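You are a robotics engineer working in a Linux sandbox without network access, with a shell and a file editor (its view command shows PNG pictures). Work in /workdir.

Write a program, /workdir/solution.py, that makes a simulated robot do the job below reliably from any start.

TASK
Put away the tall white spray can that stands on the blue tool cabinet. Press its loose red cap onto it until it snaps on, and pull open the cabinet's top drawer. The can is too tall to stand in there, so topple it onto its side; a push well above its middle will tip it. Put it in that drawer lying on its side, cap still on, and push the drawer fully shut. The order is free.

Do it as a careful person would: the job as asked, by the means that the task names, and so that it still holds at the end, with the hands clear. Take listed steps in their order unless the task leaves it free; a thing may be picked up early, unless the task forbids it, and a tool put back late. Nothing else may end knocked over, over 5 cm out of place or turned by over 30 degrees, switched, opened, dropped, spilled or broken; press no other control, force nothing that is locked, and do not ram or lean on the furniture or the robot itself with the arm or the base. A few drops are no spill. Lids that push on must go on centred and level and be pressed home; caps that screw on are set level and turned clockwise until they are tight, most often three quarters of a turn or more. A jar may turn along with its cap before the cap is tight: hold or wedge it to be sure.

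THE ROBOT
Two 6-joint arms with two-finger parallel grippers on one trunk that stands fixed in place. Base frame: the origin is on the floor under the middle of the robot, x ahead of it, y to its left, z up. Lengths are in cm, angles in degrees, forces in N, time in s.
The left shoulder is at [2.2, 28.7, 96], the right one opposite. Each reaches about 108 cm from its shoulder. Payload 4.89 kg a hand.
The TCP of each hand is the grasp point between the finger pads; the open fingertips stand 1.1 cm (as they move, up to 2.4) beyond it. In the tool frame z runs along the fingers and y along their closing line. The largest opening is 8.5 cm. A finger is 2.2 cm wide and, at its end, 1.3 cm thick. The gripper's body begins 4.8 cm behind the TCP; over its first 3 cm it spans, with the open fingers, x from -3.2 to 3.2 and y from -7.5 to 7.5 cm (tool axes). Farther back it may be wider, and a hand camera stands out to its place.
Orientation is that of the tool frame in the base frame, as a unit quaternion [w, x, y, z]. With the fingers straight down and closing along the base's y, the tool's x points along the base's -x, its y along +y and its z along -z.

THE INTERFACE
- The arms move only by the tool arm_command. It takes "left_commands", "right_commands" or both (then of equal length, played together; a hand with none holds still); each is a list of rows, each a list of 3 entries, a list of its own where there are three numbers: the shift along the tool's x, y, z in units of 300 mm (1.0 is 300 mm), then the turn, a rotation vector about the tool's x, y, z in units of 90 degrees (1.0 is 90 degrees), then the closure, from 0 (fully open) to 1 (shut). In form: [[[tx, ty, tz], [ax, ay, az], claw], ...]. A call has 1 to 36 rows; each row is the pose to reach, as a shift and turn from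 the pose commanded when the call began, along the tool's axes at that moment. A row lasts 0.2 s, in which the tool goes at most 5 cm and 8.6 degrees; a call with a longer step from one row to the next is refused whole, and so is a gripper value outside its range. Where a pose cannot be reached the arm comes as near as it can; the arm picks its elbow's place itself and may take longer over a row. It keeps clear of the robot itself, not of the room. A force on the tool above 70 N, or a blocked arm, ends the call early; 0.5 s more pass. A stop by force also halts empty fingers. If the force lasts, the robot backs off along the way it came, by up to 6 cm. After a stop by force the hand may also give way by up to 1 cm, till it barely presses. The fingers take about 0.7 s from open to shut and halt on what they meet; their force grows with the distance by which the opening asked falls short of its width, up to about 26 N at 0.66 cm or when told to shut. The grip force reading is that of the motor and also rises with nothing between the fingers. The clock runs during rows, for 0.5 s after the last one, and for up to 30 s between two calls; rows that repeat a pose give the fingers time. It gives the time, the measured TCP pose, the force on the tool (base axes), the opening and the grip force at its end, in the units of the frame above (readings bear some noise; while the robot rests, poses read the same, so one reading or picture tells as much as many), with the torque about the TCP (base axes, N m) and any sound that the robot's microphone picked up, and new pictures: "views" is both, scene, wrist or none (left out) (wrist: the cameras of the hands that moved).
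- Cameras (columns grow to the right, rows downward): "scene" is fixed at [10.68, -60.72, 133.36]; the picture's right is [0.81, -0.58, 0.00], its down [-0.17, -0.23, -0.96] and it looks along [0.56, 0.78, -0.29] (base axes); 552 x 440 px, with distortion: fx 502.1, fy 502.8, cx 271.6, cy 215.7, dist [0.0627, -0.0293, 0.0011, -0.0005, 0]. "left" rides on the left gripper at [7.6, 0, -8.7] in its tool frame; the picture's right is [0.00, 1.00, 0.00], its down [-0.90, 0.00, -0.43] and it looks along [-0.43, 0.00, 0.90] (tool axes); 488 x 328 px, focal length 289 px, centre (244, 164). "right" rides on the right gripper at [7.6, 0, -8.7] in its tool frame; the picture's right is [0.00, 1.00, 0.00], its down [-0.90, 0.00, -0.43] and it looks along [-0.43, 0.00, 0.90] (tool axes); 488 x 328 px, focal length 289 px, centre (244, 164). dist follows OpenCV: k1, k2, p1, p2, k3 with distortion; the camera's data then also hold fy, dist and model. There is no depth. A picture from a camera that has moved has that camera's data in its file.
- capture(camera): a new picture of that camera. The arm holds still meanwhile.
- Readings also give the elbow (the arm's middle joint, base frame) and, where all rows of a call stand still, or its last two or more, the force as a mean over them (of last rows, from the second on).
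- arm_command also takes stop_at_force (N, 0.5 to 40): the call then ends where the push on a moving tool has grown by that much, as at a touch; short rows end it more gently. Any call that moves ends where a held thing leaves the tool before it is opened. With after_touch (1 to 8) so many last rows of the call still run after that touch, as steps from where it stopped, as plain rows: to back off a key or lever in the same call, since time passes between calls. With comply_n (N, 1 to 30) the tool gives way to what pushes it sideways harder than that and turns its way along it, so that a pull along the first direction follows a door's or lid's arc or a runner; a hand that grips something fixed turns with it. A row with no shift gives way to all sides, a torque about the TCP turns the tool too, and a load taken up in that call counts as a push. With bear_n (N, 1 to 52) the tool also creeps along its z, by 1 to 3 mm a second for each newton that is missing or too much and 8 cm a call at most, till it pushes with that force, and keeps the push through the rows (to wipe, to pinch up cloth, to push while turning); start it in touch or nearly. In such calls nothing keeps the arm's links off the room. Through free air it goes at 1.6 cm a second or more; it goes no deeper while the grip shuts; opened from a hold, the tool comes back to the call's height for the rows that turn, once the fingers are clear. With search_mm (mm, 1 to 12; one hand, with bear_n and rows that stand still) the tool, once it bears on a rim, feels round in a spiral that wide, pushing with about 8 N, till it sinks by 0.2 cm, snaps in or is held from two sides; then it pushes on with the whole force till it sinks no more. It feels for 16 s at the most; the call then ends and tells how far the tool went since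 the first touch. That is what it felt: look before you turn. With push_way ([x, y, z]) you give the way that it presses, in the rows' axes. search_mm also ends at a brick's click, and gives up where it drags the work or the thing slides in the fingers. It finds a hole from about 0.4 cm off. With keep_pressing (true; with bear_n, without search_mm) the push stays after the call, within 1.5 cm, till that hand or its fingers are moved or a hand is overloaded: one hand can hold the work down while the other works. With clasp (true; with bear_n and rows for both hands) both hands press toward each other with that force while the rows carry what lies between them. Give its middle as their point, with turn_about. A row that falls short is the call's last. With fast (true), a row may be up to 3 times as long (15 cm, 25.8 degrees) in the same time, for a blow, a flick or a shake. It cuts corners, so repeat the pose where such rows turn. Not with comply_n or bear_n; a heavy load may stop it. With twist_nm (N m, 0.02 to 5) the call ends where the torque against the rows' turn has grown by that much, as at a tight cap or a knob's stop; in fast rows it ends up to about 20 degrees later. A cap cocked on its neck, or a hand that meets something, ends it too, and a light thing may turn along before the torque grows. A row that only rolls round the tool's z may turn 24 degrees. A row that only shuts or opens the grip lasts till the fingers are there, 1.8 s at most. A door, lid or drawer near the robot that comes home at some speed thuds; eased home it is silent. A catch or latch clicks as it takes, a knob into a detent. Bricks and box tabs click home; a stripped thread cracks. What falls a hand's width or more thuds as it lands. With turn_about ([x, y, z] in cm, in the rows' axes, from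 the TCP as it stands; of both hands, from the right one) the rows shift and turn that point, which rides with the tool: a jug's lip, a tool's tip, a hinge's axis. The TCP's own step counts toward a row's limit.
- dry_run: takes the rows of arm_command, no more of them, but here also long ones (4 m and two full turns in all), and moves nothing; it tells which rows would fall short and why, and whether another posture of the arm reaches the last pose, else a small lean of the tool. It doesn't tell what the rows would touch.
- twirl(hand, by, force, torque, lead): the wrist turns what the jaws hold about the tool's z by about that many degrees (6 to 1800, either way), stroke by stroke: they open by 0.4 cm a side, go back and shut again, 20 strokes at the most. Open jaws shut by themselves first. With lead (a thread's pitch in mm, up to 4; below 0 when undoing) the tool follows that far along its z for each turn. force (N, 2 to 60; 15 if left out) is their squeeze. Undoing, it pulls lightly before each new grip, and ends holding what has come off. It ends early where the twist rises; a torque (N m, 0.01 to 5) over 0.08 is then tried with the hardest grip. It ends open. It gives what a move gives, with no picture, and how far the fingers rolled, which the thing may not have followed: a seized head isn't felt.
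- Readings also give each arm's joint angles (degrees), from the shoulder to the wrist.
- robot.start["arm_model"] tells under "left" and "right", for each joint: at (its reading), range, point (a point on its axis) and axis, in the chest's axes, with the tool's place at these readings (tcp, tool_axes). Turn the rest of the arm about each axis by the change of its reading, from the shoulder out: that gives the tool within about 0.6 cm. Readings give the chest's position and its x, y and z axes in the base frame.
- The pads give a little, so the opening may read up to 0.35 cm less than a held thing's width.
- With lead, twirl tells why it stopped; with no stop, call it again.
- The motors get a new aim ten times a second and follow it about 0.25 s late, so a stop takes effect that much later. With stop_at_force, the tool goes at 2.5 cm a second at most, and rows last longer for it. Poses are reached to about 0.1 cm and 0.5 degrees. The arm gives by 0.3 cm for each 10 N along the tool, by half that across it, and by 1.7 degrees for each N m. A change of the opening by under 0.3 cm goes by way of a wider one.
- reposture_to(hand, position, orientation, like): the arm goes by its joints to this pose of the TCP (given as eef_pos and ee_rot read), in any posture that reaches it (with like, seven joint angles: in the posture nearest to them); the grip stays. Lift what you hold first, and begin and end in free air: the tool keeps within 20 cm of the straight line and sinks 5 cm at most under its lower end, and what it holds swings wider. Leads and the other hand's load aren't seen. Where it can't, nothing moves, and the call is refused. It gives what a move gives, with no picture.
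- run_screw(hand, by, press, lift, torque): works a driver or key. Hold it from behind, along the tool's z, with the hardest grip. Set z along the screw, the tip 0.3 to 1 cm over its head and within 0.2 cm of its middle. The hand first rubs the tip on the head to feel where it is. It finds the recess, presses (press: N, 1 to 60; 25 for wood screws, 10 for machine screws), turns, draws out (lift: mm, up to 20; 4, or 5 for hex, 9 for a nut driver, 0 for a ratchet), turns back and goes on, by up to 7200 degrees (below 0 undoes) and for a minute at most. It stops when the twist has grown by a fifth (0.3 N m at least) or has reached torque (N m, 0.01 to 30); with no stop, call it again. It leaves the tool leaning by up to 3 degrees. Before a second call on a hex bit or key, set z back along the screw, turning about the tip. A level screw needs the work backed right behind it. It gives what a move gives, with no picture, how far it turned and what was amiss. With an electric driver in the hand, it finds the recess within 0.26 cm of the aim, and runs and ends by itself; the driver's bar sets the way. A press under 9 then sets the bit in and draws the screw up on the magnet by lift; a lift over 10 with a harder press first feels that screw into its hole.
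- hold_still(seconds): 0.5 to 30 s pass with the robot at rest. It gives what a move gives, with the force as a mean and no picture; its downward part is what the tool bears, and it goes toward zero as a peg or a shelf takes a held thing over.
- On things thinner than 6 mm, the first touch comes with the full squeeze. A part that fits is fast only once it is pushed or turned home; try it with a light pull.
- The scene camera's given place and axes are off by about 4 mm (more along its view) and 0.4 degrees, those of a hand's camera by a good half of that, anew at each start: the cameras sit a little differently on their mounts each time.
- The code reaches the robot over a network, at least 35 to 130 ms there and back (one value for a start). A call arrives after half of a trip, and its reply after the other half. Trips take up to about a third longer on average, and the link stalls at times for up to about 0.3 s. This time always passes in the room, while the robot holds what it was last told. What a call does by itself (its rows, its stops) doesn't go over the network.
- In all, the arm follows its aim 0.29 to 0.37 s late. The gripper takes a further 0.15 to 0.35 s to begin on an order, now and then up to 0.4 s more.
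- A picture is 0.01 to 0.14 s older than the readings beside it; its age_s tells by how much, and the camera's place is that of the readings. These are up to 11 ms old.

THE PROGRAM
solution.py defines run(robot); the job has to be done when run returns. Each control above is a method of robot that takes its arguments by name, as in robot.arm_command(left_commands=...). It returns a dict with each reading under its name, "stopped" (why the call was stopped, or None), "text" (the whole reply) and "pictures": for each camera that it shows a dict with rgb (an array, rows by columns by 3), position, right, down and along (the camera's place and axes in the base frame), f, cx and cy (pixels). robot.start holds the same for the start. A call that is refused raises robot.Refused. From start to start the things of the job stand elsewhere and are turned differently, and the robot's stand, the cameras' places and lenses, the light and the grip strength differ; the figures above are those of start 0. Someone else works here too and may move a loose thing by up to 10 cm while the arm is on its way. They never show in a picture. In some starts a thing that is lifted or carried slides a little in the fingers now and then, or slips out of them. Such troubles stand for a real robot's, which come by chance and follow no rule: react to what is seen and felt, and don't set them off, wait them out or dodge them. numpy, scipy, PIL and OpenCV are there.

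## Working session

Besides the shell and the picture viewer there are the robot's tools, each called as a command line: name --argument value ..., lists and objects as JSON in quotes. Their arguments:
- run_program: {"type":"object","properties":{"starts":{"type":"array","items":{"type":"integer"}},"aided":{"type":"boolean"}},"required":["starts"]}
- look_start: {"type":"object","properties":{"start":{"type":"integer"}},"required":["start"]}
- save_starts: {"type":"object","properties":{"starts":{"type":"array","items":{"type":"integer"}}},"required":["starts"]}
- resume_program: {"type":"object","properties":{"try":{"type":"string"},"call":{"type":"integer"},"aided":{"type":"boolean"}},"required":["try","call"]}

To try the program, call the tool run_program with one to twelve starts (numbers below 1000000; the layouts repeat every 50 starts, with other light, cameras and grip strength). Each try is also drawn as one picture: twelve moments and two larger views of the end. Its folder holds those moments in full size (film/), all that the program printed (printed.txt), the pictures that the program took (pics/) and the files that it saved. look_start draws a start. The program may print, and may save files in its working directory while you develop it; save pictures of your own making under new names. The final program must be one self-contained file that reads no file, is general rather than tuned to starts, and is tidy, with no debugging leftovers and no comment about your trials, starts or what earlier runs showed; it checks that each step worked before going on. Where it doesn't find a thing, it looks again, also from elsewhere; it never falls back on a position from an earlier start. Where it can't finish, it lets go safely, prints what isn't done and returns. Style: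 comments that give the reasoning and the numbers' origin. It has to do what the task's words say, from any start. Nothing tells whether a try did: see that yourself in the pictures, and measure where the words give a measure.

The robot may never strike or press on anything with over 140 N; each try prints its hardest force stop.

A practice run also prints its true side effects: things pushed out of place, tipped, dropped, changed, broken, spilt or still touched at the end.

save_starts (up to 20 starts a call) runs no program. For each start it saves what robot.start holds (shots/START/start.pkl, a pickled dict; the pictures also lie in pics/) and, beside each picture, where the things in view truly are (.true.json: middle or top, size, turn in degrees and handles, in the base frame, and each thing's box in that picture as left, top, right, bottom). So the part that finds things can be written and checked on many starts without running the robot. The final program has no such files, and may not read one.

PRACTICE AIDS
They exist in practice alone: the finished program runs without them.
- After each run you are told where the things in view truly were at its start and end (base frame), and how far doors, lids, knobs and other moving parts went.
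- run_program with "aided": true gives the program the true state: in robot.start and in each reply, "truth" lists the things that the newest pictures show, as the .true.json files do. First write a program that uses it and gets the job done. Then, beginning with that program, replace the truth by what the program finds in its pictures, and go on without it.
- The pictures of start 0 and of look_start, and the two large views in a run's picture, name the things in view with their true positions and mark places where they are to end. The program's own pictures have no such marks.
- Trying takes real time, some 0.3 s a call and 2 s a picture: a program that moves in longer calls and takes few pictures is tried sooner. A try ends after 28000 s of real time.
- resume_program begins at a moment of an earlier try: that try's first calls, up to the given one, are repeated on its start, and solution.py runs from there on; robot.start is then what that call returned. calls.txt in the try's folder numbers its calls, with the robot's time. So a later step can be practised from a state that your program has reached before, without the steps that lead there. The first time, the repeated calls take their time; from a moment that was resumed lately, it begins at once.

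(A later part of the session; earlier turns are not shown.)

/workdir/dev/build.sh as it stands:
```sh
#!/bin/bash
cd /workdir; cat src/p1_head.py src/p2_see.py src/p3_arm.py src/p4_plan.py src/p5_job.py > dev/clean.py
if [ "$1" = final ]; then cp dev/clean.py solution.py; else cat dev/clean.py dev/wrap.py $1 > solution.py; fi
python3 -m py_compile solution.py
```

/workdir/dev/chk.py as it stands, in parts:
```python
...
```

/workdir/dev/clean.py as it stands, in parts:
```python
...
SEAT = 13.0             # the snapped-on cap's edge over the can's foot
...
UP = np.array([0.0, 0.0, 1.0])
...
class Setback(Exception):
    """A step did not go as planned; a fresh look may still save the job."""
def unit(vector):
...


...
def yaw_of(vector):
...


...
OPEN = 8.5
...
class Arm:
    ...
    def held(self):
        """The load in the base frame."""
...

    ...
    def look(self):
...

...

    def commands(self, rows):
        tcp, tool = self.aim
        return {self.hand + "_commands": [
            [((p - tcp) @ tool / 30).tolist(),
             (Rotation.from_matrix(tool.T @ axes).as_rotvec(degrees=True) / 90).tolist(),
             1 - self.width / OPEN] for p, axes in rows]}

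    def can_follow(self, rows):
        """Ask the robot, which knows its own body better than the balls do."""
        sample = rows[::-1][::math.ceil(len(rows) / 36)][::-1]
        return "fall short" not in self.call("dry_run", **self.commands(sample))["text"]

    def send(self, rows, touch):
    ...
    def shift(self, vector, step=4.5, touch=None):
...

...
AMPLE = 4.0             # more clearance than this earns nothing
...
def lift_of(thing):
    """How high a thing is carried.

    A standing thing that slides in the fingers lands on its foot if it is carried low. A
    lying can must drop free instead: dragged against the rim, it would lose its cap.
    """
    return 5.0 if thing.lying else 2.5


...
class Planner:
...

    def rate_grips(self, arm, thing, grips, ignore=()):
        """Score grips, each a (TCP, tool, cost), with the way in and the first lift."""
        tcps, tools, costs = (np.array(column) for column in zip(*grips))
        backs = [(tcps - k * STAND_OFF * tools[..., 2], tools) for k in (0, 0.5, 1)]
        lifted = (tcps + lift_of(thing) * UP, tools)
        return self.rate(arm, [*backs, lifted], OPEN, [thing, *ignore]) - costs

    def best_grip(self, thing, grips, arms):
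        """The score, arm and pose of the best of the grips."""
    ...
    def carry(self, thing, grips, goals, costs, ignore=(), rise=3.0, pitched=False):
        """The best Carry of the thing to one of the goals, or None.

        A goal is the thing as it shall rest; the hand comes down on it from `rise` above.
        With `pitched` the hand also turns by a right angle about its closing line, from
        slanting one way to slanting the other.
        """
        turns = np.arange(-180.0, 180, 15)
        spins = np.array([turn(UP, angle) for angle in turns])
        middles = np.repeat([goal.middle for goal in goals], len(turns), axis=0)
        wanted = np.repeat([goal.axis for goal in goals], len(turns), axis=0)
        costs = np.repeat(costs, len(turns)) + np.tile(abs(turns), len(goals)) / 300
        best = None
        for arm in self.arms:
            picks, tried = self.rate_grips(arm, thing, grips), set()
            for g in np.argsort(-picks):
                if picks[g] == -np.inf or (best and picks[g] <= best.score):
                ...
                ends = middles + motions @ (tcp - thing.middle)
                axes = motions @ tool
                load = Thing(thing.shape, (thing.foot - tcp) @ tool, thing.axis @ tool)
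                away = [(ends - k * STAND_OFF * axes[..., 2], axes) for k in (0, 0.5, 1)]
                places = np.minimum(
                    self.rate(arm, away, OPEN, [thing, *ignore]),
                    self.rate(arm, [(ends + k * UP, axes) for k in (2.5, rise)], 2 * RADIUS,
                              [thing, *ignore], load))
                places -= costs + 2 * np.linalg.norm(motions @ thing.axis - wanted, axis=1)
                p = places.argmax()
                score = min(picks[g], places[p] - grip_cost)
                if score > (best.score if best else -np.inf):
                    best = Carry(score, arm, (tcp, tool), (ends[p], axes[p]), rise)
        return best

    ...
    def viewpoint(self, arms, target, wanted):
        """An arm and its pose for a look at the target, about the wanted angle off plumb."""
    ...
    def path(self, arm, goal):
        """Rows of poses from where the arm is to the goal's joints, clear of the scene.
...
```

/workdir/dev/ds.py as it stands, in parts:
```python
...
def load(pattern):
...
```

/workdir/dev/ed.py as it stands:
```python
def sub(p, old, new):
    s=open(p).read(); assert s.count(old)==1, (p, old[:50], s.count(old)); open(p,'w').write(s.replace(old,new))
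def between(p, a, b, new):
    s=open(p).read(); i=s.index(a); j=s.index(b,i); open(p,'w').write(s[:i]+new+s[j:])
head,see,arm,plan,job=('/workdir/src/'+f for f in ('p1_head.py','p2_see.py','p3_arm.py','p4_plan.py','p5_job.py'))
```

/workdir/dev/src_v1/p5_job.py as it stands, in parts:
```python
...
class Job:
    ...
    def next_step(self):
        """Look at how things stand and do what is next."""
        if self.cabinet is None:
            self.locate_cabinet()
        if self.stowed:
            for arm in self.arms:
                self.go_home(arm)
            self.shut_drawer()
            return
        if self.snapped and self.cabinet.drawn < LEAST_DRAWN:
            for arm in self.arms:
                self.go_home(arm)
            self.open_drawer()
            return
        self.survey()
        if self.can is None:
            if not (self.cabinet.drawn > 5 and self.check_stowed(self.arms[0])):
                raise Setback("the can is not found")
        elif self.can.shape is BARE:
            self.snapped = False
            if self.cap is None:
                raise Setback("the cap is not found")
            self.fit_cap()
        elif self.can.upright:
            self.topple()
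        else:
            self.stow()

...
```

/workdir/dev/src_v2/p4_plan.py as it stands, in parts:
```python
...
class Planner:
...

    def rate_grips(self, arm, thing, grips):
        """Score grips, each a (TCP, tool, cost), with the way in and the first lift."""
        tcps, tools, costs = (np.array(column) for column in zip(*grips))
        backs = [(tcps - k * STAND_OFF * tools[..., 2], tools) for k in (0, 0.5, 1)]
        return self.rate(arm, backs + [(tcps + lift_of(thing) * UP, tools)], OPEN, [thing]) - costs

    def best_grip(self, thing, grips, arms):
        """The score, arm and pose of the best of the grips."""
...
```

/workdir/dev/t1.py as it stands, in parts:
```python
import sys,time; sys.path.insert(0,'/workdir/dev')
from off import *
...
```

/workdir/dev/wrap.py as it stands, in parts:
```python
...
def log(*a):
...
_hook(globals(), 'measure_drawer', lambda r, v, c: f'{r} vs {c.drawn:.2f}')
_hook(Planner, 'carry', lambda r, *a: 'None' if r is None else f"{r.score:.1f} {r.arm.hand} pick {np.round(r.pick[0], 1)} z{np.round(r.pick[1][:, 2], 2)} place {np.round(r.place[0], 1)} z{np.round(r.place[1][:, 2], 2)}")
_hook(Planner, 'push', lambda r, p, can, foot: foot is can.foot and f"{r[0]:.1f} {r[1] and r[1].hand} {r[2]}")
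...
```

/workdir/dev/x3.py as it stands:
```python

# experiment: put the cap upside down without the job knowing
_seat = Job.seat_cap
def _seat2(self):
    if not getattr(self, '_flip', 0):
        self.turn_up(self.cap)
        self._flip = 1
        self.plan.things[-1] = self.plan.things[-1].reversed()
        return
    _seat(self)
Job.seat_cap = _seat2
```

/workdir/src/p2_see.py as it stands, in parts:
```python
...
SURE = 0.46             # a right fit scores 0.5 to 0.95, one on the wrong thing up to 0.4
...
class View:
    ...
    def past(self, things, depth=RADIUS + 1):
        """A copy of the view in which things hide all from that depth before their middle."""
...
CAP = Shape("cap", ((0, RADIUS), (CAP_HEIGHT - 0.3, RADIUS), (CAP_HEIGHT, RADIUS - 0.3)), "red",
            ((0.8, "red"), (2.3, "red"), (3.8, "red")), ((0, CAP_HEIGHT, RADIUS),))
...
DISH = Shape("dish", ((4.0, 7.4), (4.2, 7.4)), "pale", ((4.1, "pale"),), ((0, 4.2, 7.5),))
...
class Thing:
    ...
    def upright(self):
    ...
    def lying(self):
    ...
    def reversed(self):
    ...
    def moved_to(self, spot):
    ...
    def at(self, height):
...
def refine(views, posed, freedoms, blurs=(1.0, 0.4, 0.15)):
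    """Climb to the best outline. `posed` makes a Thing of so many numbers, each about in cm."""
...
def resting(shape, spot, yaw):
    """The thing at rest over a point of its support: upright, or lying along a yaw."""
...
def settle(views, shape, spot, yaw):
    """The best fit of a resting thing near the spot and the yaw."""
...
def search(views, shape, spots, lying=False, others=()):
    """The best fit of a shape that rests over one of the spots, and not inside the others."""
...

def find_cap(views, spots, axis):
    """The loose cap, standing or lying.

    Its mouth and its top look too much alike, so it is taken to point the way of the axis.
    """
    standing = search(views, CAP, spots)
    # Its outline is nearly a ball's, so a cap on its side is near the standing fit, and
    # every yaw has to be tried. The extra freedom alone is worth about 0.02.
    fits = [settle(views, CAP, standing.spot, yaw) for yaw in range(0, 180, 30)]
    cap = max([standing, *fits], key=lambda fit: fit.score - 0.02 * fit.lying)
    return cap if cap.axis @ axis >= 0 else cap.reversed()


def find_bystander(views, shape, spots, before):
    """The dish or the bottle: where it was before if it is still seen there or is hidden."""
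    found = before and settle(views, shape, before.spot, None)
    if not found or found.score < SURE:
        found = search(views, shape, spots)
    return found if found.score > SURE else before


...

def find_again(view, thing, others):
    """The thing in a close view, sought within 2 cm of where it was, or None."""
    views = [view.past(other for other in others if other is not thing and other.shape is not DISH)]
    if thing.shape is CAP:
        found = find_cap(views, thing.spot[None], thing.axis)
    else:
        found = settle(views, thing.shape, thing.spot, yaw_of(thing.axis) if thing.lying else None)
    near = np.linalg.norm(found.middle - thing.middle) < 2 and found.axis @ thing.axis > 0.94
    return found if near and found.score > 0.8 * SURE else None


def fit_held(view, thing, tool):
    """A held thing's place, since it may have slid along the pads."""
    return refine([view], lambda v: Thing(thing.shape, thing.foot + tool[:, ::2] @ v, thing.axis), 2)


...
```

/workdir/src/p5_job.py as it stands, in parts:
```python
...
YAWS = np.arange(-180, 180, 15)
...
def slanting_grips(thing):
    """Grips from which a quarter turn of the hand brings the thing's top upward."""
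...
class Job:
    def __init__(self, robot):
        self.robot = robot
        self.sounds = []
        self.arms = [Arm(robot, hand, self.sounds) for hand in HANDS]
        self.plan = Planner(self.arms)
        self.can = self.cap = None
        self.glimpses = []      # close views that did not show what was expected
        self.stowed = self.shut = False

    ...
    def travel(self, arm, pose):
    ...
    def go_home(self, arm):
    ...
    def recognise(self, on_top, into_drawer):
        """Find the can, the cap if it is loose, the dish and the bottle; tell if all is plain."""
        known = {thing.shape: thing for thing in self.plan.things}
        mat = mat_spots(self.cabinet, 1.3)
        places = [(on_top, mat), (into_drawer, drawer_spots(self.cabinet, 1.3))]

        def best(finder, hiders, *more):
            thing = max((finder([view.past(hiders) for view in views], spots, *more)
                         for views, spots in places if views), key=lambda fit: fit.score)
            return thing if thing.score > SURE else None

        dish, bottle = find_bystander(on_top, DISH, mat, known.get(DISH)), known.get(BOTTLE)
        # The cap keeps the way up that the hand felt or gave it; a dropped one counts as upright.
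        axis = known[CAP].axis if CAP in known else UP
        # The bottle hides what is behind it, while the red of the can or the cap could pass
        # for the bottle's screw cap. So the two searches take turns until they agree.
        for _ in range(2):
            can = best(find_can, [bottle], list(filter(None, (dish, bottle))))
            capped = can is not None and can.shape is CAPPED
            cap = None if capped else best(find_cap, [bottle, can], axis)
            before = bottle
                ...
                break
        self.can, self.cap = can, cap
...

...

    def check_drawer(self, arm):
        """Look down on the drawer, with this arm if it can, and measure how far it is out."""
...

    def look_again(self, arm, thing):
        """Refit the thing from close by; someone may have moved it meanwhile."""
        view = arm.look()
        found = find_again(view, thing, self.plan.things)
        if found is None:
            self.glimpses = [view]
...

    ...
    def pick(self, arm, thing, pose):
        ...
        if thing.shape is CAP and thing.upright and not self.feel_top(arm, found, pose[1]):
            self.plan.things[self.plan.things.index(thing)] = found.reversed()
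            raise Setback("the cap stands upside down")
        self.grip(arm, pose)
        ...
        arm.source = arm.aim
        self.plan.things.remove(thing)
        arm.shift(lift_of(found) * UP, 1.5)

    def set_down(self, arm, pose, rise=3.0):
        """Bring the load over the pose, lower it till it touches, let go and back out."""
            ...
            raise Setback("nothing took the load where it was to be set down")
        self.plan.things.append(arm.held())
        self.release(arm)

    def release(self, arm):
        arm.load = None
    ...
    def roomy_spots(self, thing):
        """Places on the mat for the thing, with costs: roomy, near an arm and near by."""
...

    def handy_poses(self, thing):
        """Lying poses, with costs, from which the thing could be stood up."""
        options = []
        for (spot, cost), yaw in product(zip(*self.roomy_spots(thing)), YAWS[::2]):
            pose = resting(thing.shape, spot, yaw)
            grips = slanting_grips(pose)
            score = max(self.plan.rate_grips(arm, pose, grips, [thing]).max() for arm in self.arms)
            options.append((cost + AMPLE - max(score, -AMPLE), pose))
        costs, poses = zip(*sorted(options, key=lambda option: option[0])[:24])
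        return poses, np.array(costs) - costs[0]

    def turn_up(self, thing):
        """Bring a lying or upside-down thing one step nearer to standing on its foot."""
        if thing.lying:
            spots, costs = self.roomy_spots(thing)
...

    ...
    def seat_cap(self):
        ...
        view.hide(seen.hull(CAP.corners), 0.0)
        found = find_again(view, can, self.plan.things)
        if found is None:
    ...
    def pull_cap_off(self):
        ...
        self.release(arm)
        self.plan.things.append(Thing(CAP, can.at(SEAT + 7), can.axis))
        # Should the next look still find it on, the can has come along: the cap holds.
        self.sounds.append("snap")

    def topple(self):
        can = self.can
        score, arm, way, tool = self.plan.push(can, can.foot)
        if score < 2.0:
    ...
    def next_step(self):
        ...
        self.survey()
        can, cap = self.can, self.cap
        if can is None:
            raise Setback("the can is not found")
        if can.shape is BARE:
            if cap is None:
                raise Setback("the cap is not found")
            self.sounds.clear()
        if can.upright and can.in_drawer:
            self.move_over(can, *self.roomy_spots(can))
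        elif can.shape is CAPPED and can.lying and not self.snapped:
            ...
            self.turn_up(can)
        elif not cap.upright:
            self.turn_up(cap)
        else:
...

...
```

```bash
cd /workdir; python3 dev/chk.py '033*'; cat > dev/sum.sh <<'E'
#!/bin/bash
# condensed log: plans, looks, messages, last truth before each look
awk '/recognise|carry|find_again|>>>|dry/ {if (last!="" && /recognise/) {print "      truth " last; last=""}; print; next} match($0,/(lid|can)\[.*/) {last=substr($0,RSTART)}' /workdir/runs/$1/log.txt | sed 's/DISH.*//; s/^ *//; s/, /,/g; s/find_again.*->/again/' | cut -c1-170 | sed -n "${2:-4},${3:-60}p"
E
chmod +x dev/sum.sh; dev/sum.sh 033_start2 4 62; echo; dev/sum.sh 033_start3 4 36
```

```text
2 Ou!uu!!!!!!!!!X  gap 14.8 t0 z104.1 F5  
3 Ouuu!uu!!!!!!!!!X  gap 18.8 t0 z104.1 F0  
39 Ouuu!uuuuuuuuuuuCTLS stc gap 7.2 t90 z88.5 F0  
56 Ouu!uuCmTLS sc gap 7.2 t90 z88.5 F5  miss11
recognise True BARE[63.0,-1.8,104.1]s0.73 CAP[60.3,-16.1,98.3]s0.77 
carry 2.5 right pick [ 59.8 -16.1  98.6] z[ 0.82  0.   -0.57] place [ 74.2 -10.5  99.8] z[-0.29  0.5  -0.82] 
again CAP[59.2,-16.0,98.3]s0.84 
>>> The cap is turned,in order to stand it up.
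truth lid[74.4,-10.1,99.3]t90
recognise True BARE[63.0,-1.9,104.1]s0.71 CAP[73.7,-10.4,99.3]ax[-0.59,0.81,0.0]s0.73 
carry None 
carry 1.6 right pick [ 73.7 -10.4  98.7] z[ 0.  0. -1.] place [ 74.  -10.2  98.7] z[ 0.  0. -1.] 
again CAP[74.5,-10.2,99.3]ax[-0.49,0.87,0.0]s0.97 
58 dry right hand would fall short: row 24,25,26 (row 24: joint 6 at its end (1 is at the shoulder); short by 0.2 cm and 101.0 degrees; another posture of 
59 dry right hand would fall short: row 24,25,26 (row 24: joint 6 at its end (1 is at the shoulder); short by 0.0 cm and 102.0 degrees; another posture of 
60 dry right hand would fall short: row 25,26,27 (row 25: joint 6 at its end (1 is at the shoulder); short by 0.2 cm and 101.0 degrees; another posture of 
61 dry right hand would fall short: row 24,25,26,27 (row 24: joint 6 at its end (1 is at the shoulder); short by 0.1 cm and 101.0 degrees; another posture
62 dry right hand would fall short: row 24,25,26,27 (row 24: joint 6 at its end (1 is at the shoulder); short by 0.2 cm and 101.0 degrees; another posture
63 dry right hand would fall short: row 24,25,26,27 (row 24: joint 6 at its end (1 is at the shoulder); short by 0.1 cm and 101.0 degrees; another posture
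64 dry right hand would fall short: row 24,25,26,27,28 (row 24: joint 6 at its end (1 is at the shoulder); short by 0.1 cm and 108.0 degrees; another pos
65 dry right hand would fall short: row 24,25,26,27,28 (row 24: joint 6 at its end (1 is at the shoulder); short by 0.1 cm and 108.0 degrees; another pos
66 dry right hand would fall short: row 23,24,25,26 (row 23: joint 6 at its end (1 is at the shoulder); short by 0.2 cm and 109.0 degrees; another posture
67 dry right hand would fall short: row 24,25,26 (row 24: joint 6 at its end (1 is at the shoulder); short by 0.2 cm and 100.0 degrees; another posture of 
68 dry right hand would fall short: row 24,25,26 (row 24: joint 6 at its end (1 is at the shoulder); short by 0.3 cm and 104.0 degrees; another posture of 
69 dry right hand would fall short: row 24,25,26,27 (row 24: joint 6 at its end (1 is at the shoulder); short by 0.1 cm and 109.0 degrees; another posture
70 dry right hand would fall short: row 24,25,26 (row 24: joint 6 at its end (1 is at the shoulder); short by 0.1 cm and 102.0 degrees; another posture of 
71 dry right hand would fall short: row 24,25,26 (row 24: joint 6 at its end (1 is at the shoulder); short by 0.2 cm and 103.0 degrees; another posture of 
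72 dry right hand would fall short: row 24,25,26 (row 24: joint 6 at its end (1 is at the shoulder); short by 0.1 cm and 102.0 degrees; another posture of 
73 dry right hand would fall short: row 24,25,26 (row 24: joint 6 at its end (1 is at the shoulder); short by 0.3 cm and 104.0 degrees; another posture of 
>>> Setback: no clear path for the right arm
truth lid[75.6,-9.5,99.3]t90
recognise True BARE[63.0,-1.8,104.1]s0.71 CAP[75.3,-9.5,99.3]ax[-0.6,0.8,0.0]s0.75 
carry None 
carry 1.6 right pick [75.3 -9.5 98.7] z[ 0.  0. -1.] place [ 77.  -10.2  98.7] z[ 0.  0. -1.] 
again CAP[75.2,-9.1,99.3]ax[-0.5,0.87,0.0]s0.97 
>>> The cap is turned,in order to stand it up.
truth lid[77.5,-10.4,99.3]t90
recognise True BARE[63.0,-1.8,104.1]s0.70 CAP[76.5,-10.9,99.3]ax[-0.96,-0.29,-0.0]s0.79 
carry 1.5 right pick [ 76.1 -11.   99.7] z[ 0.68  0.21 -0.71] place [ 74.2 -10.5  98.7] z[-0.38  0.6  -0.71] 
again CAP[76.9,-10.6,99.3]ax[-0.93,-0.36,-0.0]s0.84 
>>> The cap is turned,in order to stand it up.
truth lid[74.0,-10.0,98.3]t179
recognise True BARE[63.0,-1.9,104.1]s0.71 CAP[72.5,-10.9,99.3]ax[0.87,0.5,0.0]s0.80 
carry None 
carry 2.1 right pick [ 72.5 -10.9  98.7] z[ 0.  0. -1.] place [ 74.  -10.2  98.7] z[ 0.  0. -1.] 
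again None 
>>> Setback: a thing is not as it was seen
recognise True BARE[63.0,-1.7,104.1]s0.68 CAP[74.2,-9.9,98.3]s0.82 
carry 3.2 right pick [74.2 -9.9 99. ] z[ 0.13  0.22 -0.97] place [ 63.   -1.7 112. ] z[ 0.13  0.22 -0.97] 
again CAP[73.9,-10.2,98.3]s0.99 
>>> Setback: the cap stands upside down
recognise True BARE[62.9,-1.8,104.1]s0.71 CAP[72.4,-10.9,99.3]ax[0.86,0.5,0.0]s0.80 
carry None 
carry 2.1 right pick [ 72.4 -10.9  98.7] z[ 0.  0. -1.] place [ 74.  -10.2  98.7] z[ 0.  0. -1.] 
again None 
>>> Setback: a thing is not as it was seen
recognise True BARE[63.0,-1.7,104.1]s0.67 CAP[74.2,-9.9,98.3]s0.82 
carry 3.2 right pick [74.2 -9.9 99. ] z[ 0.13  0.22 -0.97] place [ 63.   -1.7 112. ] z[ 0.13  0.22 -0.97] 
again CAP[73.9,-10.2,98.3]s0.99 
>>> Setback: the cap stands upside down
recognise True BARE[62.9,-1.9,104.1]s0.71 CAP[72.5,-10.9,99.3]ax[0.89,0.45,0.0]s0.80 
carry None 
carry 2.0 right pick [ 72.5 -10.9  98.7] z[ 0.  0. -1.] place [ 74.  -10.2  98.7] z[ 0.  0. -1.] 

recognise True BARE[60.7,-23.8,104.1]s0.72 CAP[65.8,-11.0,98.3]s0.93 
carry 2.8 left pick [ 65.5 -10.8  98.8] z[ 0.5  -0.29 -0.82] place [65.1 -6.6 99.6] z[ 0.41 -0.71 -0.57] 
again CAP[66.3,-11.1,98.3]s0.98 
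>>> The cap is turned,in order to stand it up.
truth lid[66.2,-6.7,99.3]t90
recognise True BARE[60.7,-23.8,104.1]s0.72 CAP[66.0,-6.7,99.3]ax[0.45,-0.89,-0.0]s0.91 
carry None 
carry 2.2 left pick [66.  -6.7 98.7] z[ 0.  0. -1.] place [65.3 -7.  98.7] z[ 0.  0. -1.] 
again CAP[66.2,-6.9,99.3]ax[0.52,-0.86,-0.0]s0.97 
>>> The cap is turned,in order to stand it up.
truth lid[65.3,-6.5,99.3]t90
recognise True BARE[60.7,-23.8,104.1]s0.73 CAP[65.2,-6.6,99.3]ax[0.81,-0.58,-0.0]s0.92 
carry 1.0 right pick [65.5 -6.8 99.7] z[-0.57  0.41 -0.71] place [65.1 -6.7 98.7] z[ 0.45 -0.55 -0.71] 
again CAP[65.2,-6.6,99.3]ax[0.81,-0.59,-0.0]s0.92 
>>> The cap is turned,in order to stand it up.
truth lid[65.7,-7.1,98.3]t179
recognise True BARE[60.7,-23.8,104.1]s0.73 CAP[65.7,-6.9,98.3]s0.90 
carry 3.3 left pick [65.7 -6.9 99. ] z[ 0.22 -0.13 -0.97] place [ 60.7 -23.8 112. ] z[ 0.18 -0.18 -0.97] 
again CAP[66.1,-7.2,98.3]s0.99 
>>> Setback: the cap stands upside down
recognise True BARE[60.7,-23.8,104.1]s0.72 CAP[65.7,-6.9,98.3]ax[-0.0,-0.0,-1.0]s0.90 
carry 2.8 right pick [65.4 -7.  98.8] z[ 0.55  0.15 -0.82] place [65.1 -6.6 99.6] z[ 0.41 -0.71 -0.57] 
again CAP[65.8,-7.0,98.3]ax[-0.0,-0.0,-1.0]s0.99 
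>>> The cap is turned,in order to stand it up.
truth lid[64.9,-7.5,99.3]t90
recognise True BARE[60.7,-23.8,104.1]s0.72 CAP[64.7,-7.2,99.3]ax[0.48,-0.88,-0.0]s0.89 
carry None 
carry 2.3 left pick [64.7 -7.2 98.7] z[ 0.  0. -1.] place [65.3 -7.  98.7] z[ 0.  0. -1.] 
again CAP[65.0,-7.5,99.3]ax[0.51,-0.86,-0.0]s0.92 
>>> The cap is turned,in order to stand it up.
truth lid[65.9,-6.4,99.3]t90
recognise True BARE[60.7,-23.8,104.1]s0.71 CAP[65.6,-6.3,99.3]ax[0.87,-0.5,-0.0]s0.89 
carry 0.8 right pick [65.9 -6.4 99.8] z[-0.5   0.29 -0.82] place [65.2 -6.6 98.6] z[ 0.21 -0.79 -0.57] 
```

```bash
cd /workdir; dev/sum.sh 033_start3 37 50; echo; dev/sum.sh 033_start39 4 200 | grep -v "^>>> The cap is turned" | sed 's/recognise True BARE[^ ]* //' | head -70 | cut -c1-120; echo;  dev/sum.sh 033_start56 1 200 | grep recognise | cut -c1-120 | head -14
```

```text
again None 
>>> Setback: a thing is not as it was seen
recognise True BARE[60.7,-23.8,104.1]s0.63 CAP[65.6,-6.2,99.3]ax[0.85,-0.53,-0.0]s0.80 
carry 0.7 right pick [65.9 -6.4 99.8] z[-0.49  0.3  -0.82] place [65.2 -6.6 98.6] z[ 0.18 -0.8  -0.57] 
again None 
>>> Setback: a thing is not as it was seen
recognise True BARE[60.7,-23.8,104.1]s0.65 CAP[65.6,-6.2,99.3]ax[0.84,-0.54,-0.0]s0.80 
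carry 0.7 right pick [65.9 -6.4 99.8] z[-0.48  0.31 -0.82] place [65.2 -6.6 98.6] z[ 0.18 -0.8  -0.57] 
again None 
>>> Setback: a thing is not as it was seen
recognise True BARE[60.8,-23.8,104.1]s0.64 CAP[65.8,-6.4,99.3]ax[0.85,-0.53,0.0]s0.79 
carry 0.6 right pick [66.1 -6.5 99.8] z[-0.49  0.3  -0.82] place [65.2 -6.6 98.6] z[ 0.19 -0.8  -0.57] 
again None 
>>> Setback: a thing is not as it was seen

CAP[67.1,-6.1,98.3]s0.88 
carry 2.8 right pick [66.7 -6.2 98.7] z[ 0.68  0.18 -0.71] place [63.4 -5.6 99.7] z[ 0.35  0.61 -0.71] 
again CAP[67.1,-6.0,98.3]s0.95 
truth lid[62.7,-4.8,99.3]t90
CAP[62.7,-4.6,99.3]ax[0.44,0.9,0.0]s0.88 
carry None 
carry 2.1 left pick [62.7 -4.6 98.7] z[ 0.  0. -1.] place [63.6 -5.3 98.7] z[ 0.  0. -1.] 
again CAP[62.4,-4.5,99.3]ax[0.49,0.87,0.0]s0.97 
truth lid[63.7,-4.7,99.3]t90
CAP[63.6,-4.8,99.3]ax[-0.94,0.35,0.0]s0.85 
carry 1.6 right pick [63.2 -4.7 99.7] z[ 0.66 -0.25 -0.71] place [63.7 -5.7 98.7] z[-0.12  0.7  -0.71] 
again CAP[63.6,-4.7,99.3]ax[-0.9,0.43,0.0]s0.94 
truth lid[63.6,-5.4,98.3]t180
CAP[63.8,-5.6,98.3]s0.83 
carry 3.3 left pick [63.8 -5.6 99. ] z[ 0.22 -0.13 -0.97] place [ 63.8  11.3 112. ] z[ 0.22 -0.13 -0.97] 
again CAP[63.7,-5.7,98.3]s0.91 
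>>> Setback: the cap stands upside down
CAP[63.9,-5.6,98.3]ax[-0.0,-0.0,-1.0]s0.84 
carry 2.7 left pick [63.5 -5.4 98.7] z[ 0.61 -0.35 -0.71] place [60.2 -5.3 99.7] z[ 0.71  0.   -0.71] 
again CAP[63.9,-5.8,98.3]ax[-0.0,-0.0,-1.0]s0.94 
truth lid[60.9,-6.4,99.3]t90
CAP[60.8,-6.4,99.3]ax[1.0,-0.04,-0.0]s0.90 
carry None 
carry 2.3 right pick [60.8 -6.4 98.7] z[ 0.  0. -1.] place [60.6 -5.3 98.7] z[ 0.  0. -1.] 
again CAP[60.9,-6.4,99.3]ax[1.0,-0.01,0.0]s0.98 
truth lid[60.5,-6.2,99.3]t90
CAP[60.5,-6.2,99.3]ax[1.0,-0.05,-0.0]s0.90 
carry None 
carry 2.3 right pick [60.5 -6.2 98.7] z[ 0.  0. -1.] place [60.6 -5.3 98.7] z[ 0.  0. -1.] 
again CAP[60.5,-6.1,99.3]ax[1.0,-0.03,0.0]s0.98 
truth lid[60.7,-4.9,99.3]t90
CAP[60.5,-4.9,99.3]ax[1.0,-0.02,-0.0]s0.89 
carry None 
carry 2.4 right pick [60.5 -4.9 98.7] z[ 0.  0. -1.] place [60.6 -5.3 98.7] z[ 0.  0. -1.] 
again CAP[60.6,-4.9,99.3]ax[1.0,-0.04,0.0]s0.98 
truth lid[60.6,-4.9,99.3]t90
CAP[60.6,-5.0,99.3]ax[1.0,-0.02,-0.0]s0.90 
carry None 
carry 2.4 right pick [60.6 -5.  98.7] z[ 0.  0. -1.] place [60.6 -5.3 98.7] z[ 0.  0. -1.] 
again CAP[60.6,-4.9,99.3]ax[1.0,-0.01,0.0]s0.99 
truth lid[60.6,-5.9,99.3]t90
CAP[60.5,-6.0,99.3]ax[1.0,-0.01,-0.0]s0.89 
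carry None 
carry 2.4 right pick [60.5 -6.  98.7] z[ 0.  0. -1.] place [60.6 -5.3 98.7] z[ 0.  0. -1.] 
again CAP[60.6,-5.9,99.3]ax[1.0,-0.02,0.0]s0.97 
truth lid[60.6,-4.7,99.3]t90
CAP[60.4,-4.7,99.3]ax[1.0,0.01,-0.0]s0.89 
carry None 
carry 2.4 right pick [60.4 -4.7 98.7] z[ 0.  0. -1.] place [60.6 -5.3 98.7] z[ 0.  0. -1.] 
again CAP[60.6,-4.7,99.3]ax[1.0,-0.01,0.0]s0.98 
truth lid[60.6,-6.5,99.3]t90
CAP[60.6,-6.5,99.3]ax[1.0,-0.0,-0.0]s0.89 
carry None 
carry 2.4 right pick [60.6 -6.5 98.7] z[ 0.  0. -1.] place [60.6 -5.3 98.7] z[ 0.  0. -1.] 
again CAP[60.7,-6.5,99.3]ax[1.0,0.0,0.0]s0.98 
truth lid[60.5,-5.2,99.3]t90
CAP[60.4,-5.1,99.3]ax[1.0,0.02,-0.0]s0.89 
carry None 
carry 2.4 right pick [60.4 -5.1 98.7] z[ 0.  0. -1.] place [60.6 -5.3 98.7] z[ 0.  0. -1.] 
again CAP[60.5,-5.0,99.3]ax[1.0,-0.0,0.0]s0.99 
truth lid[60.6,-6.6,99.3]t90
CAP[60.6,-6.7,99.3]ax[1.0,0.02,-0.0]s0.90 
carry None 
carry 2.4 right pick [60.6 -6.7 98.7] z[ 0.  0. -1.] place [60.6 -8.3 98.7] z[ 0.  0. -1.] 
again CAP[60.6,-6.5,99.3]ax[1.0,0.01,0.0]s0.98 
truth lid[60.7,-8.6,99.3]t90
CAP[60.6,-8.7,99.3]ax[1.0,0.01,-0.0]s0.90 
carry 0.3 right pick [61.  -8.7 99.8] z[-0.57 -0.01 -0.82] place [60.3 -7.9 98.6] z[ 0.42 -0.7  -0.57] 
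again CAP[59.9,-8.5,99.3]ax[1.0,0.01,-0.0]s0.83 
truth lid[60.6,-8.4,98.4]t1

recognise False BARE[88.4,9.2,104.1]s0.53 CAP[75.0,-6.3,98.3]s0.87 
recognise True BARE[88.3,9.2,104.1]s0.61 CAP[74.8,-6.3,98.3]s0.85 
recognise True BARE[88.3,9.3,104.1]s0.61 CAP[66.8,11.7,99.3]ax[-0.36,0.93,0.0]s0.82 
recognise True BARE[88.3,9.3,104.1]s0.61 CAP[68.0,12.1,98.3]s0.83 
recognise False BARE[88.2,9.3,104.1]s0.59 CAP[68.1,12.1,98.3]ax[-0.0,-0.0,-1.0]s0.84 
recognise False BARE[88.2,9.3,104.1]s0.59 CAP[68.1,12.1,98.3]ax[-0.0,-0.0,-1.0]s0.84 
recognise False BARE[88.2,9.3,104.1]s0.59 CAP[68.3,12.4,98.3]ax[-0.0,-0.0,-1.0]s0.81 
recognise False BARE[88.3,9.3,104.1]s0.60 CAP[68.3,12.4,98.3]ax[-0.0,-0.0,-1.0]s0.81 
recognise False BARE[88.3,9.3,104.1]s0.60 CAP[68.3,12.2,98.3]ax[-0.0,-0.0,-1.0]s0.82 
recognise False BARE[88.3,9.2,104.1]s0.59 CAP[68.9,13.1,99.3]ax[0.38,-0.92,-0.0]s0.81 
recognise False BARE[88.3,9.2,104.1]s0.59 CAP[68.9,13.1,99.3]ax[0.38,-0.92,-0.0]s0.81 
recognise False BARE[88.3,9.3,104.1]s0.59 CAP[69.2,13.4,99.3]ax[0.42,-0.91,-0.0]s0.82 
recognise False BARE[88.3,9.3,104.1]s0.59 CAP[69.2,13.4,99.3]ax[0.42,-0.91,-0.0]s0.82 
recognise False BARE[88.4,9.3,104.1]s0.59 CAP[69.1,13.3,99.3]ax[0.43,-0.9,-0.0]s0.82 
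```

```bash
cd /workdir; python3 - <<'E'
import sys; sys.path.insert(0,'/workdir/dev')
from ed import *
between(arm,'    def commands(self, rows):','    def can_follow','''    def commands(self, rows):
        tcp, tool = self.aim
        commands, last = [], np.zeros(3)
        for place, axes in rows:
            spin = Rotation.from_matrix(tool.T @ axes).as_rotvec(degrees=True)
            # Past half a turn the vector has to grow on, not jump to the short way round.
            last = min(spin, spin - 360 * unit(spin), key=lambda s: np.linalg.norm(s - last))
            commands.append([((place - tcp) @ tool / 30).tolist(), (last / 90).tolist(),
                             1 - self.width / OPEN])
        return {self.hand + "_commands": commands}

''')
between(see,'def find_cap(views','def find_bystander','''def find_cap(views, spots):
    """The loose cap, standing or lying. Its mouth and its top look too much alike to tell."""
    standing = search(views, CAP, spots)
    # Its outline is nearly a ball's, so a cap on its side is near the standing fit, and
    # every yaw has to be tried. The extra freedom alone is worth about 0.02.
    fits = [settle(views, CAP, standing.spot, yaw) for yaw in range(0, 180, 30)]
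    return max([standing, *fits], key=lambda fit: fit.score - 0.02 * fit.lying)


''')
between(see,'def find_again(','def fit_held','''def find_again(view, thing):
    """The thing in a close view, sought within 2 cm of where it was, or None."""
    if thing.lying and thing.shape is not CAP:
        found = settle([view], thing.shape, thing.spot, yaw_of(thing.axis))
    else:
        found = refine([view], lambda v: thing.moved_to(thing.spot + [*v, 0]), 2)
    near = np.linalg.norm(found.middle - thing.middle) < 2 and found.axis @ thing.axis > 0.94
    return found if near and found.score > 0.8 * SURE else None


''')
sub(job,'''        self.can = self.cap = None
''','''        self.can = self.cap = None
        self.cap_top = UP       # the way that the cap points, as the hand felt it or left it
''')
sub(job,'''        # The cap keeps the way up that the hand felt or gave it; a dropped one counts as upright.
        axis = known[CAP].axis if CAP in known else UP
''','')
sub(job,"best(find_cap, [bottle, can], axis)","best(find_cap, [bottle, can])")
sub(job,'''    def check_drawer(self, arm):''','''    def look_at(self, arm, thing):
        """A view in which the taller things near the thing hide what is behind them."""
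        return arm.look().past(t for t in self.plan.things if t is not thing and t.shape is not DISH)

    def inspect_cap(self):
        """Look at the cap from straight above: only there is it plain whether it lies."""
        cap = self.cap
        arms = sorted(self.arms, key=lambda arm: np.linalg.norm(arm.base - cap.foot))
        arm, pose = self.plan.viewpoint(arms, cap.middle, 0)
        if pose is not None:
            self.travel(arm, pose)
            found = find_cap([self.look_at(arm, cap)], cap.spot[None])
            self.go_home(arm)
            if found.score > SURE:
                cap = found
        index = self.plan.things.index(self.cap)
        self.cap = self.plan.things[index] = cap if cap.axis @ self.cap_top >= 0 else cap.reversed()

    def check_drawer(self, arm):''')
sub(job,'''        view = arm.look()
        found = find_again(view, thing, self.plan.things)
''','''        view = self.look_at(arm, thing)
        found = find_again(view, thing)
''')
sub(job,'''        view = arm.look()
        seen = fit_held(view, arm.held(), arm.pose[1])''','''        view = self.look_at(arm, can)
        seen = fit_held(view, arm.held(), arm.pose[1])''')
sub(job,"find_again(view, can, self.plan.things)","find_again(view, can)")
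sub(job,'''            self.plan.things[self.plan.things.index(thing)] = found.reversed()
''','''            self.cap_top = -UP
''')
sub(job,'''        self.plan.things.remove(thing)
        arm.shift(lift_of''','''        self.plan.things.remove(thing)
        if thing.shape is CAP:
            self.cap_top = UP       # should it drop, it counts as upright until it is felt
        arm.shift(lift_of''')
sub(job,'''        self.plan.things.append(arm.held())
''','''        self.plan.things.append(arm.held())
        if arm.load.shape is CAP:
            self.cap_top = arm.held().axis
''')
sub(job,'''        self.plan.things.append(Thing(CAP, can.at(SEAT + 7), can.axis))
''','''        self.cap_top = can.axis
''')
sub(job,'''                raise Setback("the cap is not found")
            self.sounds.clear()
''','''                raise Setback("the cap is not found")
            self.sounds.clear()
            self.inspect_cap()
''')
sub(job,'''        can, cap = self.can, self.cap
        if can is None:''','''        can = self.can
        if can is None:''')
sub(job,'''            if cap is None:
                raise''','''            if self.cap is None:
                raise''')
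sub(job,'''        elif not cap.upright:
            self.turn_up(cap)''','''        elif not self.cap.upright:
            self.turn_up(self.cap)''')
between(job,'    def handy_poses','    def turn_up','''    def handy_poses(self, thing):
        """Lying poses from which the thing could be stood up, and their costs."""
        plan = copy(self.plan)
        plan.things = [other for other in plan.things if other is not thing]
        poses, costs = [], []
        for (spot, cost), yaw in product(zip(*self.roomy_spots(thing)), YAWS[::2]):
            pose, goal = (resting(thing.shape, spot, way) for way in (yaw, None))
            carry = plan.carry(pose, slanting_grips(pose), [goal], [cost], pitched=True)
            if carry is not None:
                poses.append(pose)
                costs.append(AMPLE - carry.score)
        return poses, costs

''')
sub(plan,'''        turns = np.arange(-180.0, 180, 15)
        spins =''','''        if not goals:
            return None
        turns = np.arange(-180.0, 180, 15)
        spins =''')
sub(plan,'''    def rate_grips(self, arm, thing, grips, ignore=()):''','''    def rate_grips(self, arm, thing, grips):''')
sub(plan,'''OPEN, [thing, *ignore]) - costs

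    def best_grip''','''OPEN, [thing]) - costs

    def best_grip''')
E
sed -i "s/_hook(Planner, 'carry', lambda r, \*a: 'None' if r is None else/_hook(Planner, 'carry', lambda r, p, *a: '' if not any(a[0] is t for t in p.things) else 'None' if r is None else/" dev/wrap.py
echo "_hook(Job, 'inspect_cap', lambda r, j: _desc(j.cap))" > /tmp/h; sed -i "/^_hook(globals(), 'find_cabinet'/r /tmp/h" dev/wrap.py; sed -i 's/recognise|carry|/recognise|inspect|carry|/' dev/sum.sh
dev/build.sh dev/x3.py; python3 dev/t1.py | grep -v "in order"
```

```text
032_start2 ['BARE[63.0, -1.8, 104.1]s0.71', 'CAP[76.5, -10.2, 99.3]ax[-0.18, 0.98, 0.0]s0.75', 'DISH[69.8, -28.1, 98.1]s0.75', 'BOTTLE[70.8, 13.1, 107.3]s0.71'] 7.9s
  carry 1.3 right [76.5 -9.9 99.8] [ 0.08 -0.42 -0.91] [ 61.4 -13.2  98.6] [ 0.89  0.16 -0.42] axis after [ 0. -0.  1.]
   0.1s
  carry 1.6 right [ 76.6 -10.6  99.7] [-0.13  0.7  -0.71] [ 76.6 -10.4  98.7] [ 0.64  0.3  -0.71] axis after [-0.  0.  1.]
   0.2s
032_start2 ['BARE[63.0, -1.8, 104.1]s0.73', 'CAP[81.4, -7.6, 99.3]ax[-0.14, 0.99, 0.0]s0.80', 'DISH[69.8, -28.1, 98.1]s0.73', 'BOTTLE[73.2, 12.5, 107.3]s0.73'] 8.3s
  carry -0.4 right [81.4 -7.6 98.7] [ 0.  0. -1.] [ 77.  -10.2  98.7] [ 0.  0. -1.] axis after [-0.92 -0.39  0.  ]
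   5.0s
  carry 1.6 right [81.4 -8.  99.7] [-0.1   0.7  -0.71] [ 79.6 -10.4  98.7] [ 0.65  0.28 -0.71] axis after [ 0. -0.  1.]
   0.4s
032_start39 ['BARE[63.8, 11.3, 104.1]s0.82', 'CAP[58.9, -7.9, 99.3]ax[0.07, 1.0, 0.0]s0.87', 'DISH[77.7, -17.9, 98.1]s0.79', 'BOTTLE[77.6, 23.1, 107.3]s0.88'] 10.8s
  carry 0.2 left [58.9 -7.9 98.7] [ 0.  0. -1.] [60.6 -8.3 98.7] [ 0.  0. -1.] axis after [-0.44  0.9   0.  ]
   39.7s
  carry 1.7 right [58.8 -8.4 99.7] [ 0.05  0.71 -0.71] [60.4 -7.9 98.7] [ 0.31 -0.64 -0.71] axis after [ 0. -0.  1.]
   0.7s
032_start3 ['BARE[60.7, -23.8, 104.1]s0.73', 'CAP[64.2, -10.0, 99.3]ax[0.06, 1.0, 0.0]s0.93', 'DISH[76.2, -22.9, 98.1]s0.64', 'BOTTLE[75.9, 18.0, 107.3]s0.85'] 12.3s
  carry 1.6 right [64.2 -9.6 99.7] [-0.04 -0.71 -0.71] [68.  -4.3 98.7] [ 0.53  0.47 -0.71] axis after [-0. -0.  1.]
   0.9s
  carry -0.2 left [ 64.2 -10.   98.7] [ 0.  0. -1.] [65.3 -4.  98.7] [ 0.  0. -1.] axis after [ 0.45 -0.89  0.  ]
   19.8s
```

```bash
cd /workdir; python3 - <<'E'
import sys; sys.path.insert(0,'/workdir/dev')
from ed import *
sub(plan,'''                places -= costs + 2 * np.linalg.norm(motions @ thing.axis - wanted, axis=1)
''','''                # Turns 15 degrees apart leave the axis up to 0.13 off; more than that costs.
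                askew = np.linalg.norm(motions @ thing.axis - wanted, axis=1)
                places -= costs + 5 * np.maximum(askew - 0.13, 0)
''')
E
dev/build.sh dev/x3.py
```

```text
(no output)
```

run_program --starts '[2,3,39]' --aided true

```text
start 2: the program ran to its end; ended at 590 s after 286 calls; force stops 0; side effects: none; picture: runs/034_start2/film.png
truly, at the start (base frame, cm): penetrating oil can middle [63.0, -1.9, 104.1], turned -166.0 degrees; top tool cabinet drawer middle [66.5, -3.0, 87.2], slid to 0.0 (shut 0.0, open 37.5); lid middle [70.4, 13.2, 117.5], turned -78.0 degrees; lid middle [60.0, -15.8, 98.3], turned 90.0 degrees; motor oil bottle middle [70.4, 13.2, 107.1], turned -78.0 degrees
truly, at the end (base frame, cm): top tool cabinet drawer middle [66.5, -3.0, 87.2], slid to -0.0 (shut 0.0, open 37.5); lid middle [70.4, 13.2, 117.5], turned -78.0 degrees
truly, parts that move: top tool cabinet drawer slides from 0 (shut) to 375 (open) mm: 0 at the start, 0 to 258.8 on the way, -0 at the end; second tool cabinet drawer slides from 0 (shut) to 375 (open) mm: 0 at the start, 0 to 0 on the way, 0 at the end; third tool cabinet drawer slides from 0 (shut) to 375 (open) mm: 0 at the start, 0 to 0 on the way, 0 at the end; fourth tool cabinet drawer slides from 0 (shut) to 375 (open) mm: 0 at the start, 0 to 0 on the way, 0 at the end
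Setback: the load has met something on its way
Setback: the cap stands upside down

start 3: the program ran to its end; ended at 347 s after 152 calls; force stops 0; side effects: none; picture: runs/034_start3/film.png
truly, at the start (base frame, cm): penetrating oil can middle [60.7, -23.8, 104.1], turned -30.0 degrees; top tool cabinet drawer middle [66.5, -3.0, 87.2], slid to 0.0 (shut 0.0, open 37.5); lid middle [76.3, 18.0, 117.5], turned -78.0 degrees; lid middle [65.9, -11.0, 98.3], turned 90.0 degrees
truly, at the end (base frame, cm): top tool cabinet drawer middle [66.5, -3.0, 87.2], slid to -0.0 (shut 0.0, open 37.5); lid middle [76.3, 18.0, 117.5], turned -78.0 degrees
truly, parts that move: top tool cabinet drawer slides from 0 (shut) to 375 (open) mm: 0 at the start, 0 to 257.5 on the way, -0 at the end; second tool cabinet drawer slides from 0 (shut) to 375 (open) mm: 0 at the start, 0 to 0 on the way, 0 at the end; third tool cabinet drawer slides from 0 (shut) to 375 (open) mm: 0 at the start, 0 to 0 on the way, 0 at the end; fourth tool cabinet drawer slides from 0 (shut) to 375 (open) mm: 0 at the start, 0 to 0 on the way, 0 at the end

start 39: the program ran to its end; ended at 337 s after 152 calls; force stops 0; side effects: none; picture: runs/034_start39/film.png
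truly, at the start (base frame, cm): penetrating oil can middle [63.7, 11.4, 104.1], turned -20.0 degrees; top tool cabinet drawer middle [61.5, 2.0, 87.2], slid to 0.0 (shut 0.0, open 37.5); lid middle [77.4, 23.0, 117.5], turned -78.0 degrees; motor oil bottle middle [77.4, 23.0, 107.1], turned -78.0 degrees; lid middle [67.0, -6.0, 98.3], turned 90.0 degrees
truly, at the end (base frame, cm): top tool cabinet drawer middle [61.5, 2.0, 87.2], slid to -0.0 (shut 0.0, open 37.5); lid middle [77.4, 23.0, 117.5], turned -78.0 degrees
truly, parts that move: top tool cabinet drawer slides from 0 (shut) to 375 (open) mm: 0 at the start, 0 to 258.7 on the way, -0 at the end; second tool cabinet drawer slides from 0 (shut) to 375 (open) mm: 0 at the start, 0 to 0 on the way, 0 at the end; third tool cabinet drawer slides from 0 (shut) to 375 (open) mm: 0 at the start, 0 to 0 on the way, 0 at the end; fourth tool cabinet drawer slides from 0 (shut) to 375 (open) mm: 0 at the start, 0 to 0 on the way, 0 at the end
```

```bash
cd /workdir; python3 dev/chk.py '034*'; sed -i 's/self.plan.things\[-1\] = self.plan.things\[-1\].reversed()/self.cap_top = -self.cap_top/' dev/x3.py; dev/sum.sh 034_start2 4 60 | sed 's/recognise True BARE[^ ]* //' | grep -v "^>>> The cap is turned" | cut -c1-120; grep -B8 -A6 "load has met" runs/034_start2/log.txt | cut -c1-200
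```

```text
2 O!uuuu!uuCTLS stc gap 7.2 t90 z88.5 F5  
3 OuuCTLS sc gap 7.2 t90 z88.5 F0  
39 OuuCTLS stc gap 7.2 t90 z88.5 F6  
CAP[60.4,-16.2,98.3]s0.76 
inspect_cap CAP[59.4,-15.9,98.3]s0.95 
carry 0.2 right pick [ 59.  -16.   98.6] z[ 0.79  0.21 -0.57] place [ 74.1 -10.4  99.8] z[-0.29  0.5  -0.82] 
again CAP[59.1,-15.9,98.3]s0.81 
>>> Setback: the load has met something on its way
truth lid[75.3,-11.1,99.3]t90
CAP[74.3,-11.5,99.3]ax[-0.94,0.34,0.0]s0.75 
inspect_cap CAP[74.5,-11.2,99.3]ax[-0.9,0.44,0.0]s0.95 
carry None 
carry -0.1 right pick [ 74.5 -11.2  98.7] z[ 0.  0. -1.] place [ 74.  -10.1  98.7] z[ 0.  0. -1.] 
again CAP[74.7,-10.9,99.3]ax[-0.9,0.44,0.0]s0.97 
truth lid[74.7,-10.0,99.3]t90
CAP[73.8,-10.5,99.3]ax[0.82,0.57,0.0]s0.78 
inspect_cap CAP[74.1,-10.0,99.3]ax[-0.84,-0.54,-0.0]s0.95 
carry 1.5 right pick [ 73.7 -10.3  99.7] z[ 0.6   0.38 -0.71] place [ 74.2 -10.5  98.7] z[-0.38  0.6  -0.71] 
again CAP[73.9,-10.5,99.3]ax[-0.84,-0.54,-0.0]s0.83 
truth lid[74.0,-10.2,98.3]t179
CAP[72.6,-11.1,99.3]ax[0.86,0.5,0.0]s0.79 
inspect_cap CAP[73.7,-10.4,98.3]s0.93 
carry 0.1 right pick [ 73.9 -10.8  98.6] z[-0.41  0.71 -0.57] place [ 77.1 -10.5  99.8] z[-0.29  0.5  -0.82] 
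again CAP[73.5,-9.7,98.3]s0.92 
truth lid[76.6,-10.3,99.3]t90
CAP[76.9,-10.4,99.3]ax[-0.33,0.94,0.0]s0.73 
inspect_cap CAP[76.0,-10.5,99.3]ax[0.52,-0.85,-0.0]s0.97 
carry 1.6 right pick [ 76.2 -10.8  99.7] z[-0.37  0.6  -0.71] place [ 61.5 -13.2  98.7] z[ 0.68  0.2  -0.71] 
again CAP[76.4,-10.2,99.3]ax[0.52,-0.85,-0.0]s0.92 
truth lid[62.0,-13.1,98.3]t179
CAP[61.8,-13.3,98.3]s0.77 
inspect_cap CAP[61.7,-13.2,98.3]s0.91 
carry 3.1 right pick [ 61.7 -13.2  99. ] z[ 0.07  0.25 -0.97] place [ 63.   -1.7 112. ] z[ 0.07  0.25 -0.97] 
again CAP[61.9,-13.4,98.3]s0.97 
>>> Setback: the cap stands upside down
CAP[61.9,-13.3,98.3]s0.77 
inspect_cap CAP[61.6,-13.3,98.3]ax[-0.0,-0.0,-1.0]s0.91 
carry -0.6 right pick [ 61.2 -13.5  98.7] z[ 0.61  0.35 -0.71] place [ 61.5 -15.9  99.7] z[ 0.68 -0.18 -0.71] 
again CAP[62.3,-13.0,98.3]ax[-0.0,-0.0,-1.0]s0.97 
truth lid[61.8,-16.5,99.3]t90
CAP[60.9,-16.9,99.3]ax[-0.98,0.2,0.0]s0.76 
inspect_cap CAP[61.1,-16.6,99.3]ax[0.97,-0.24,-0.0]s0.95 
carry 1.7 right pick [ 61.4 -16.7  99.8] z[-0.41  0.1  -0.91] place [ 61.4 -13.1  98.6] z[ 0.91  0.02 -0.42] 
again CAP[61.4,-16.5,99.3]ax[0.97,-0.24,-0.0]s0.99 
truth lid[62.0,-13.0,98.3]t0
CAP[61.4,-13.4,98.3]s0.74 
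inspect_cap CAP[61.4,-13.0,98.3]s0.96 
carry 3.2 right pick [ 61.4 -13.   99. ] z[ 0.13  0.22 -0.97] place [ 63.   -1.7 112. ] z[ 0.13  0.22 -0.97] 
again CAP[61.8,-13.4,98.3]s0.98 
again BARE[62.8,-2.2,104.1]s0.82 
again CAPPED[62.7,-2.0,104.8]s0.90 
>>> The cap is snapped on.
truth lid[63.1,-1.8,111.4]t0
recognise True CAPPED[63.0,-1.8,104.8]s0.76 
41 r2 [51.4, -17.8, 103.8]  w0.0    
42 r1 [51.4, -17.8, 103.8]      
43 r9 [58.6, -16.1, 98.6]    6  
44 r1 [58.6, -16.1, 98.6]  w6.5    
45 r2 [58.8, -16.1, 101.1]  w6.5    lid[60.1, -15.7, 100.8]t0
    path 17 rows, top 104.8 
47 r17 [72.0, -11.6, 101.1]  w6.5 TOUCH 6  lid[72.9, -11.3, 100.0]t51
48 r1 [72.0, -11.6, 101.1]  w6.5    
>>> Setback: the load has met something on its way
49 r27 [72.0, -11.6, 101.1]  w6.5 TOUCH 4  
50 r1 [72.0, -11.6, 101.1]      lid[75.6, -10.6, 99.3]t90
51 r4 [69.6, -14.4, 109.2]      lid[75.3, -11.1, 99.3]t90
53 r11 [38.0, -29.7, 137.3]      
54 capture right v7 
55 capture left v8 
```

```bash
cd /workdir; python3 - <<'E'
import sys; sys.path.insert(0,'/workdir/dev')
from ed import *
sub(plan,"    return 5.0 if thing.lying else 2.5\n","    return 2.5 if thing.upright else 5.0\n")
E
dev/build.sh dev/x3.py
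```

```text
(no output)
```

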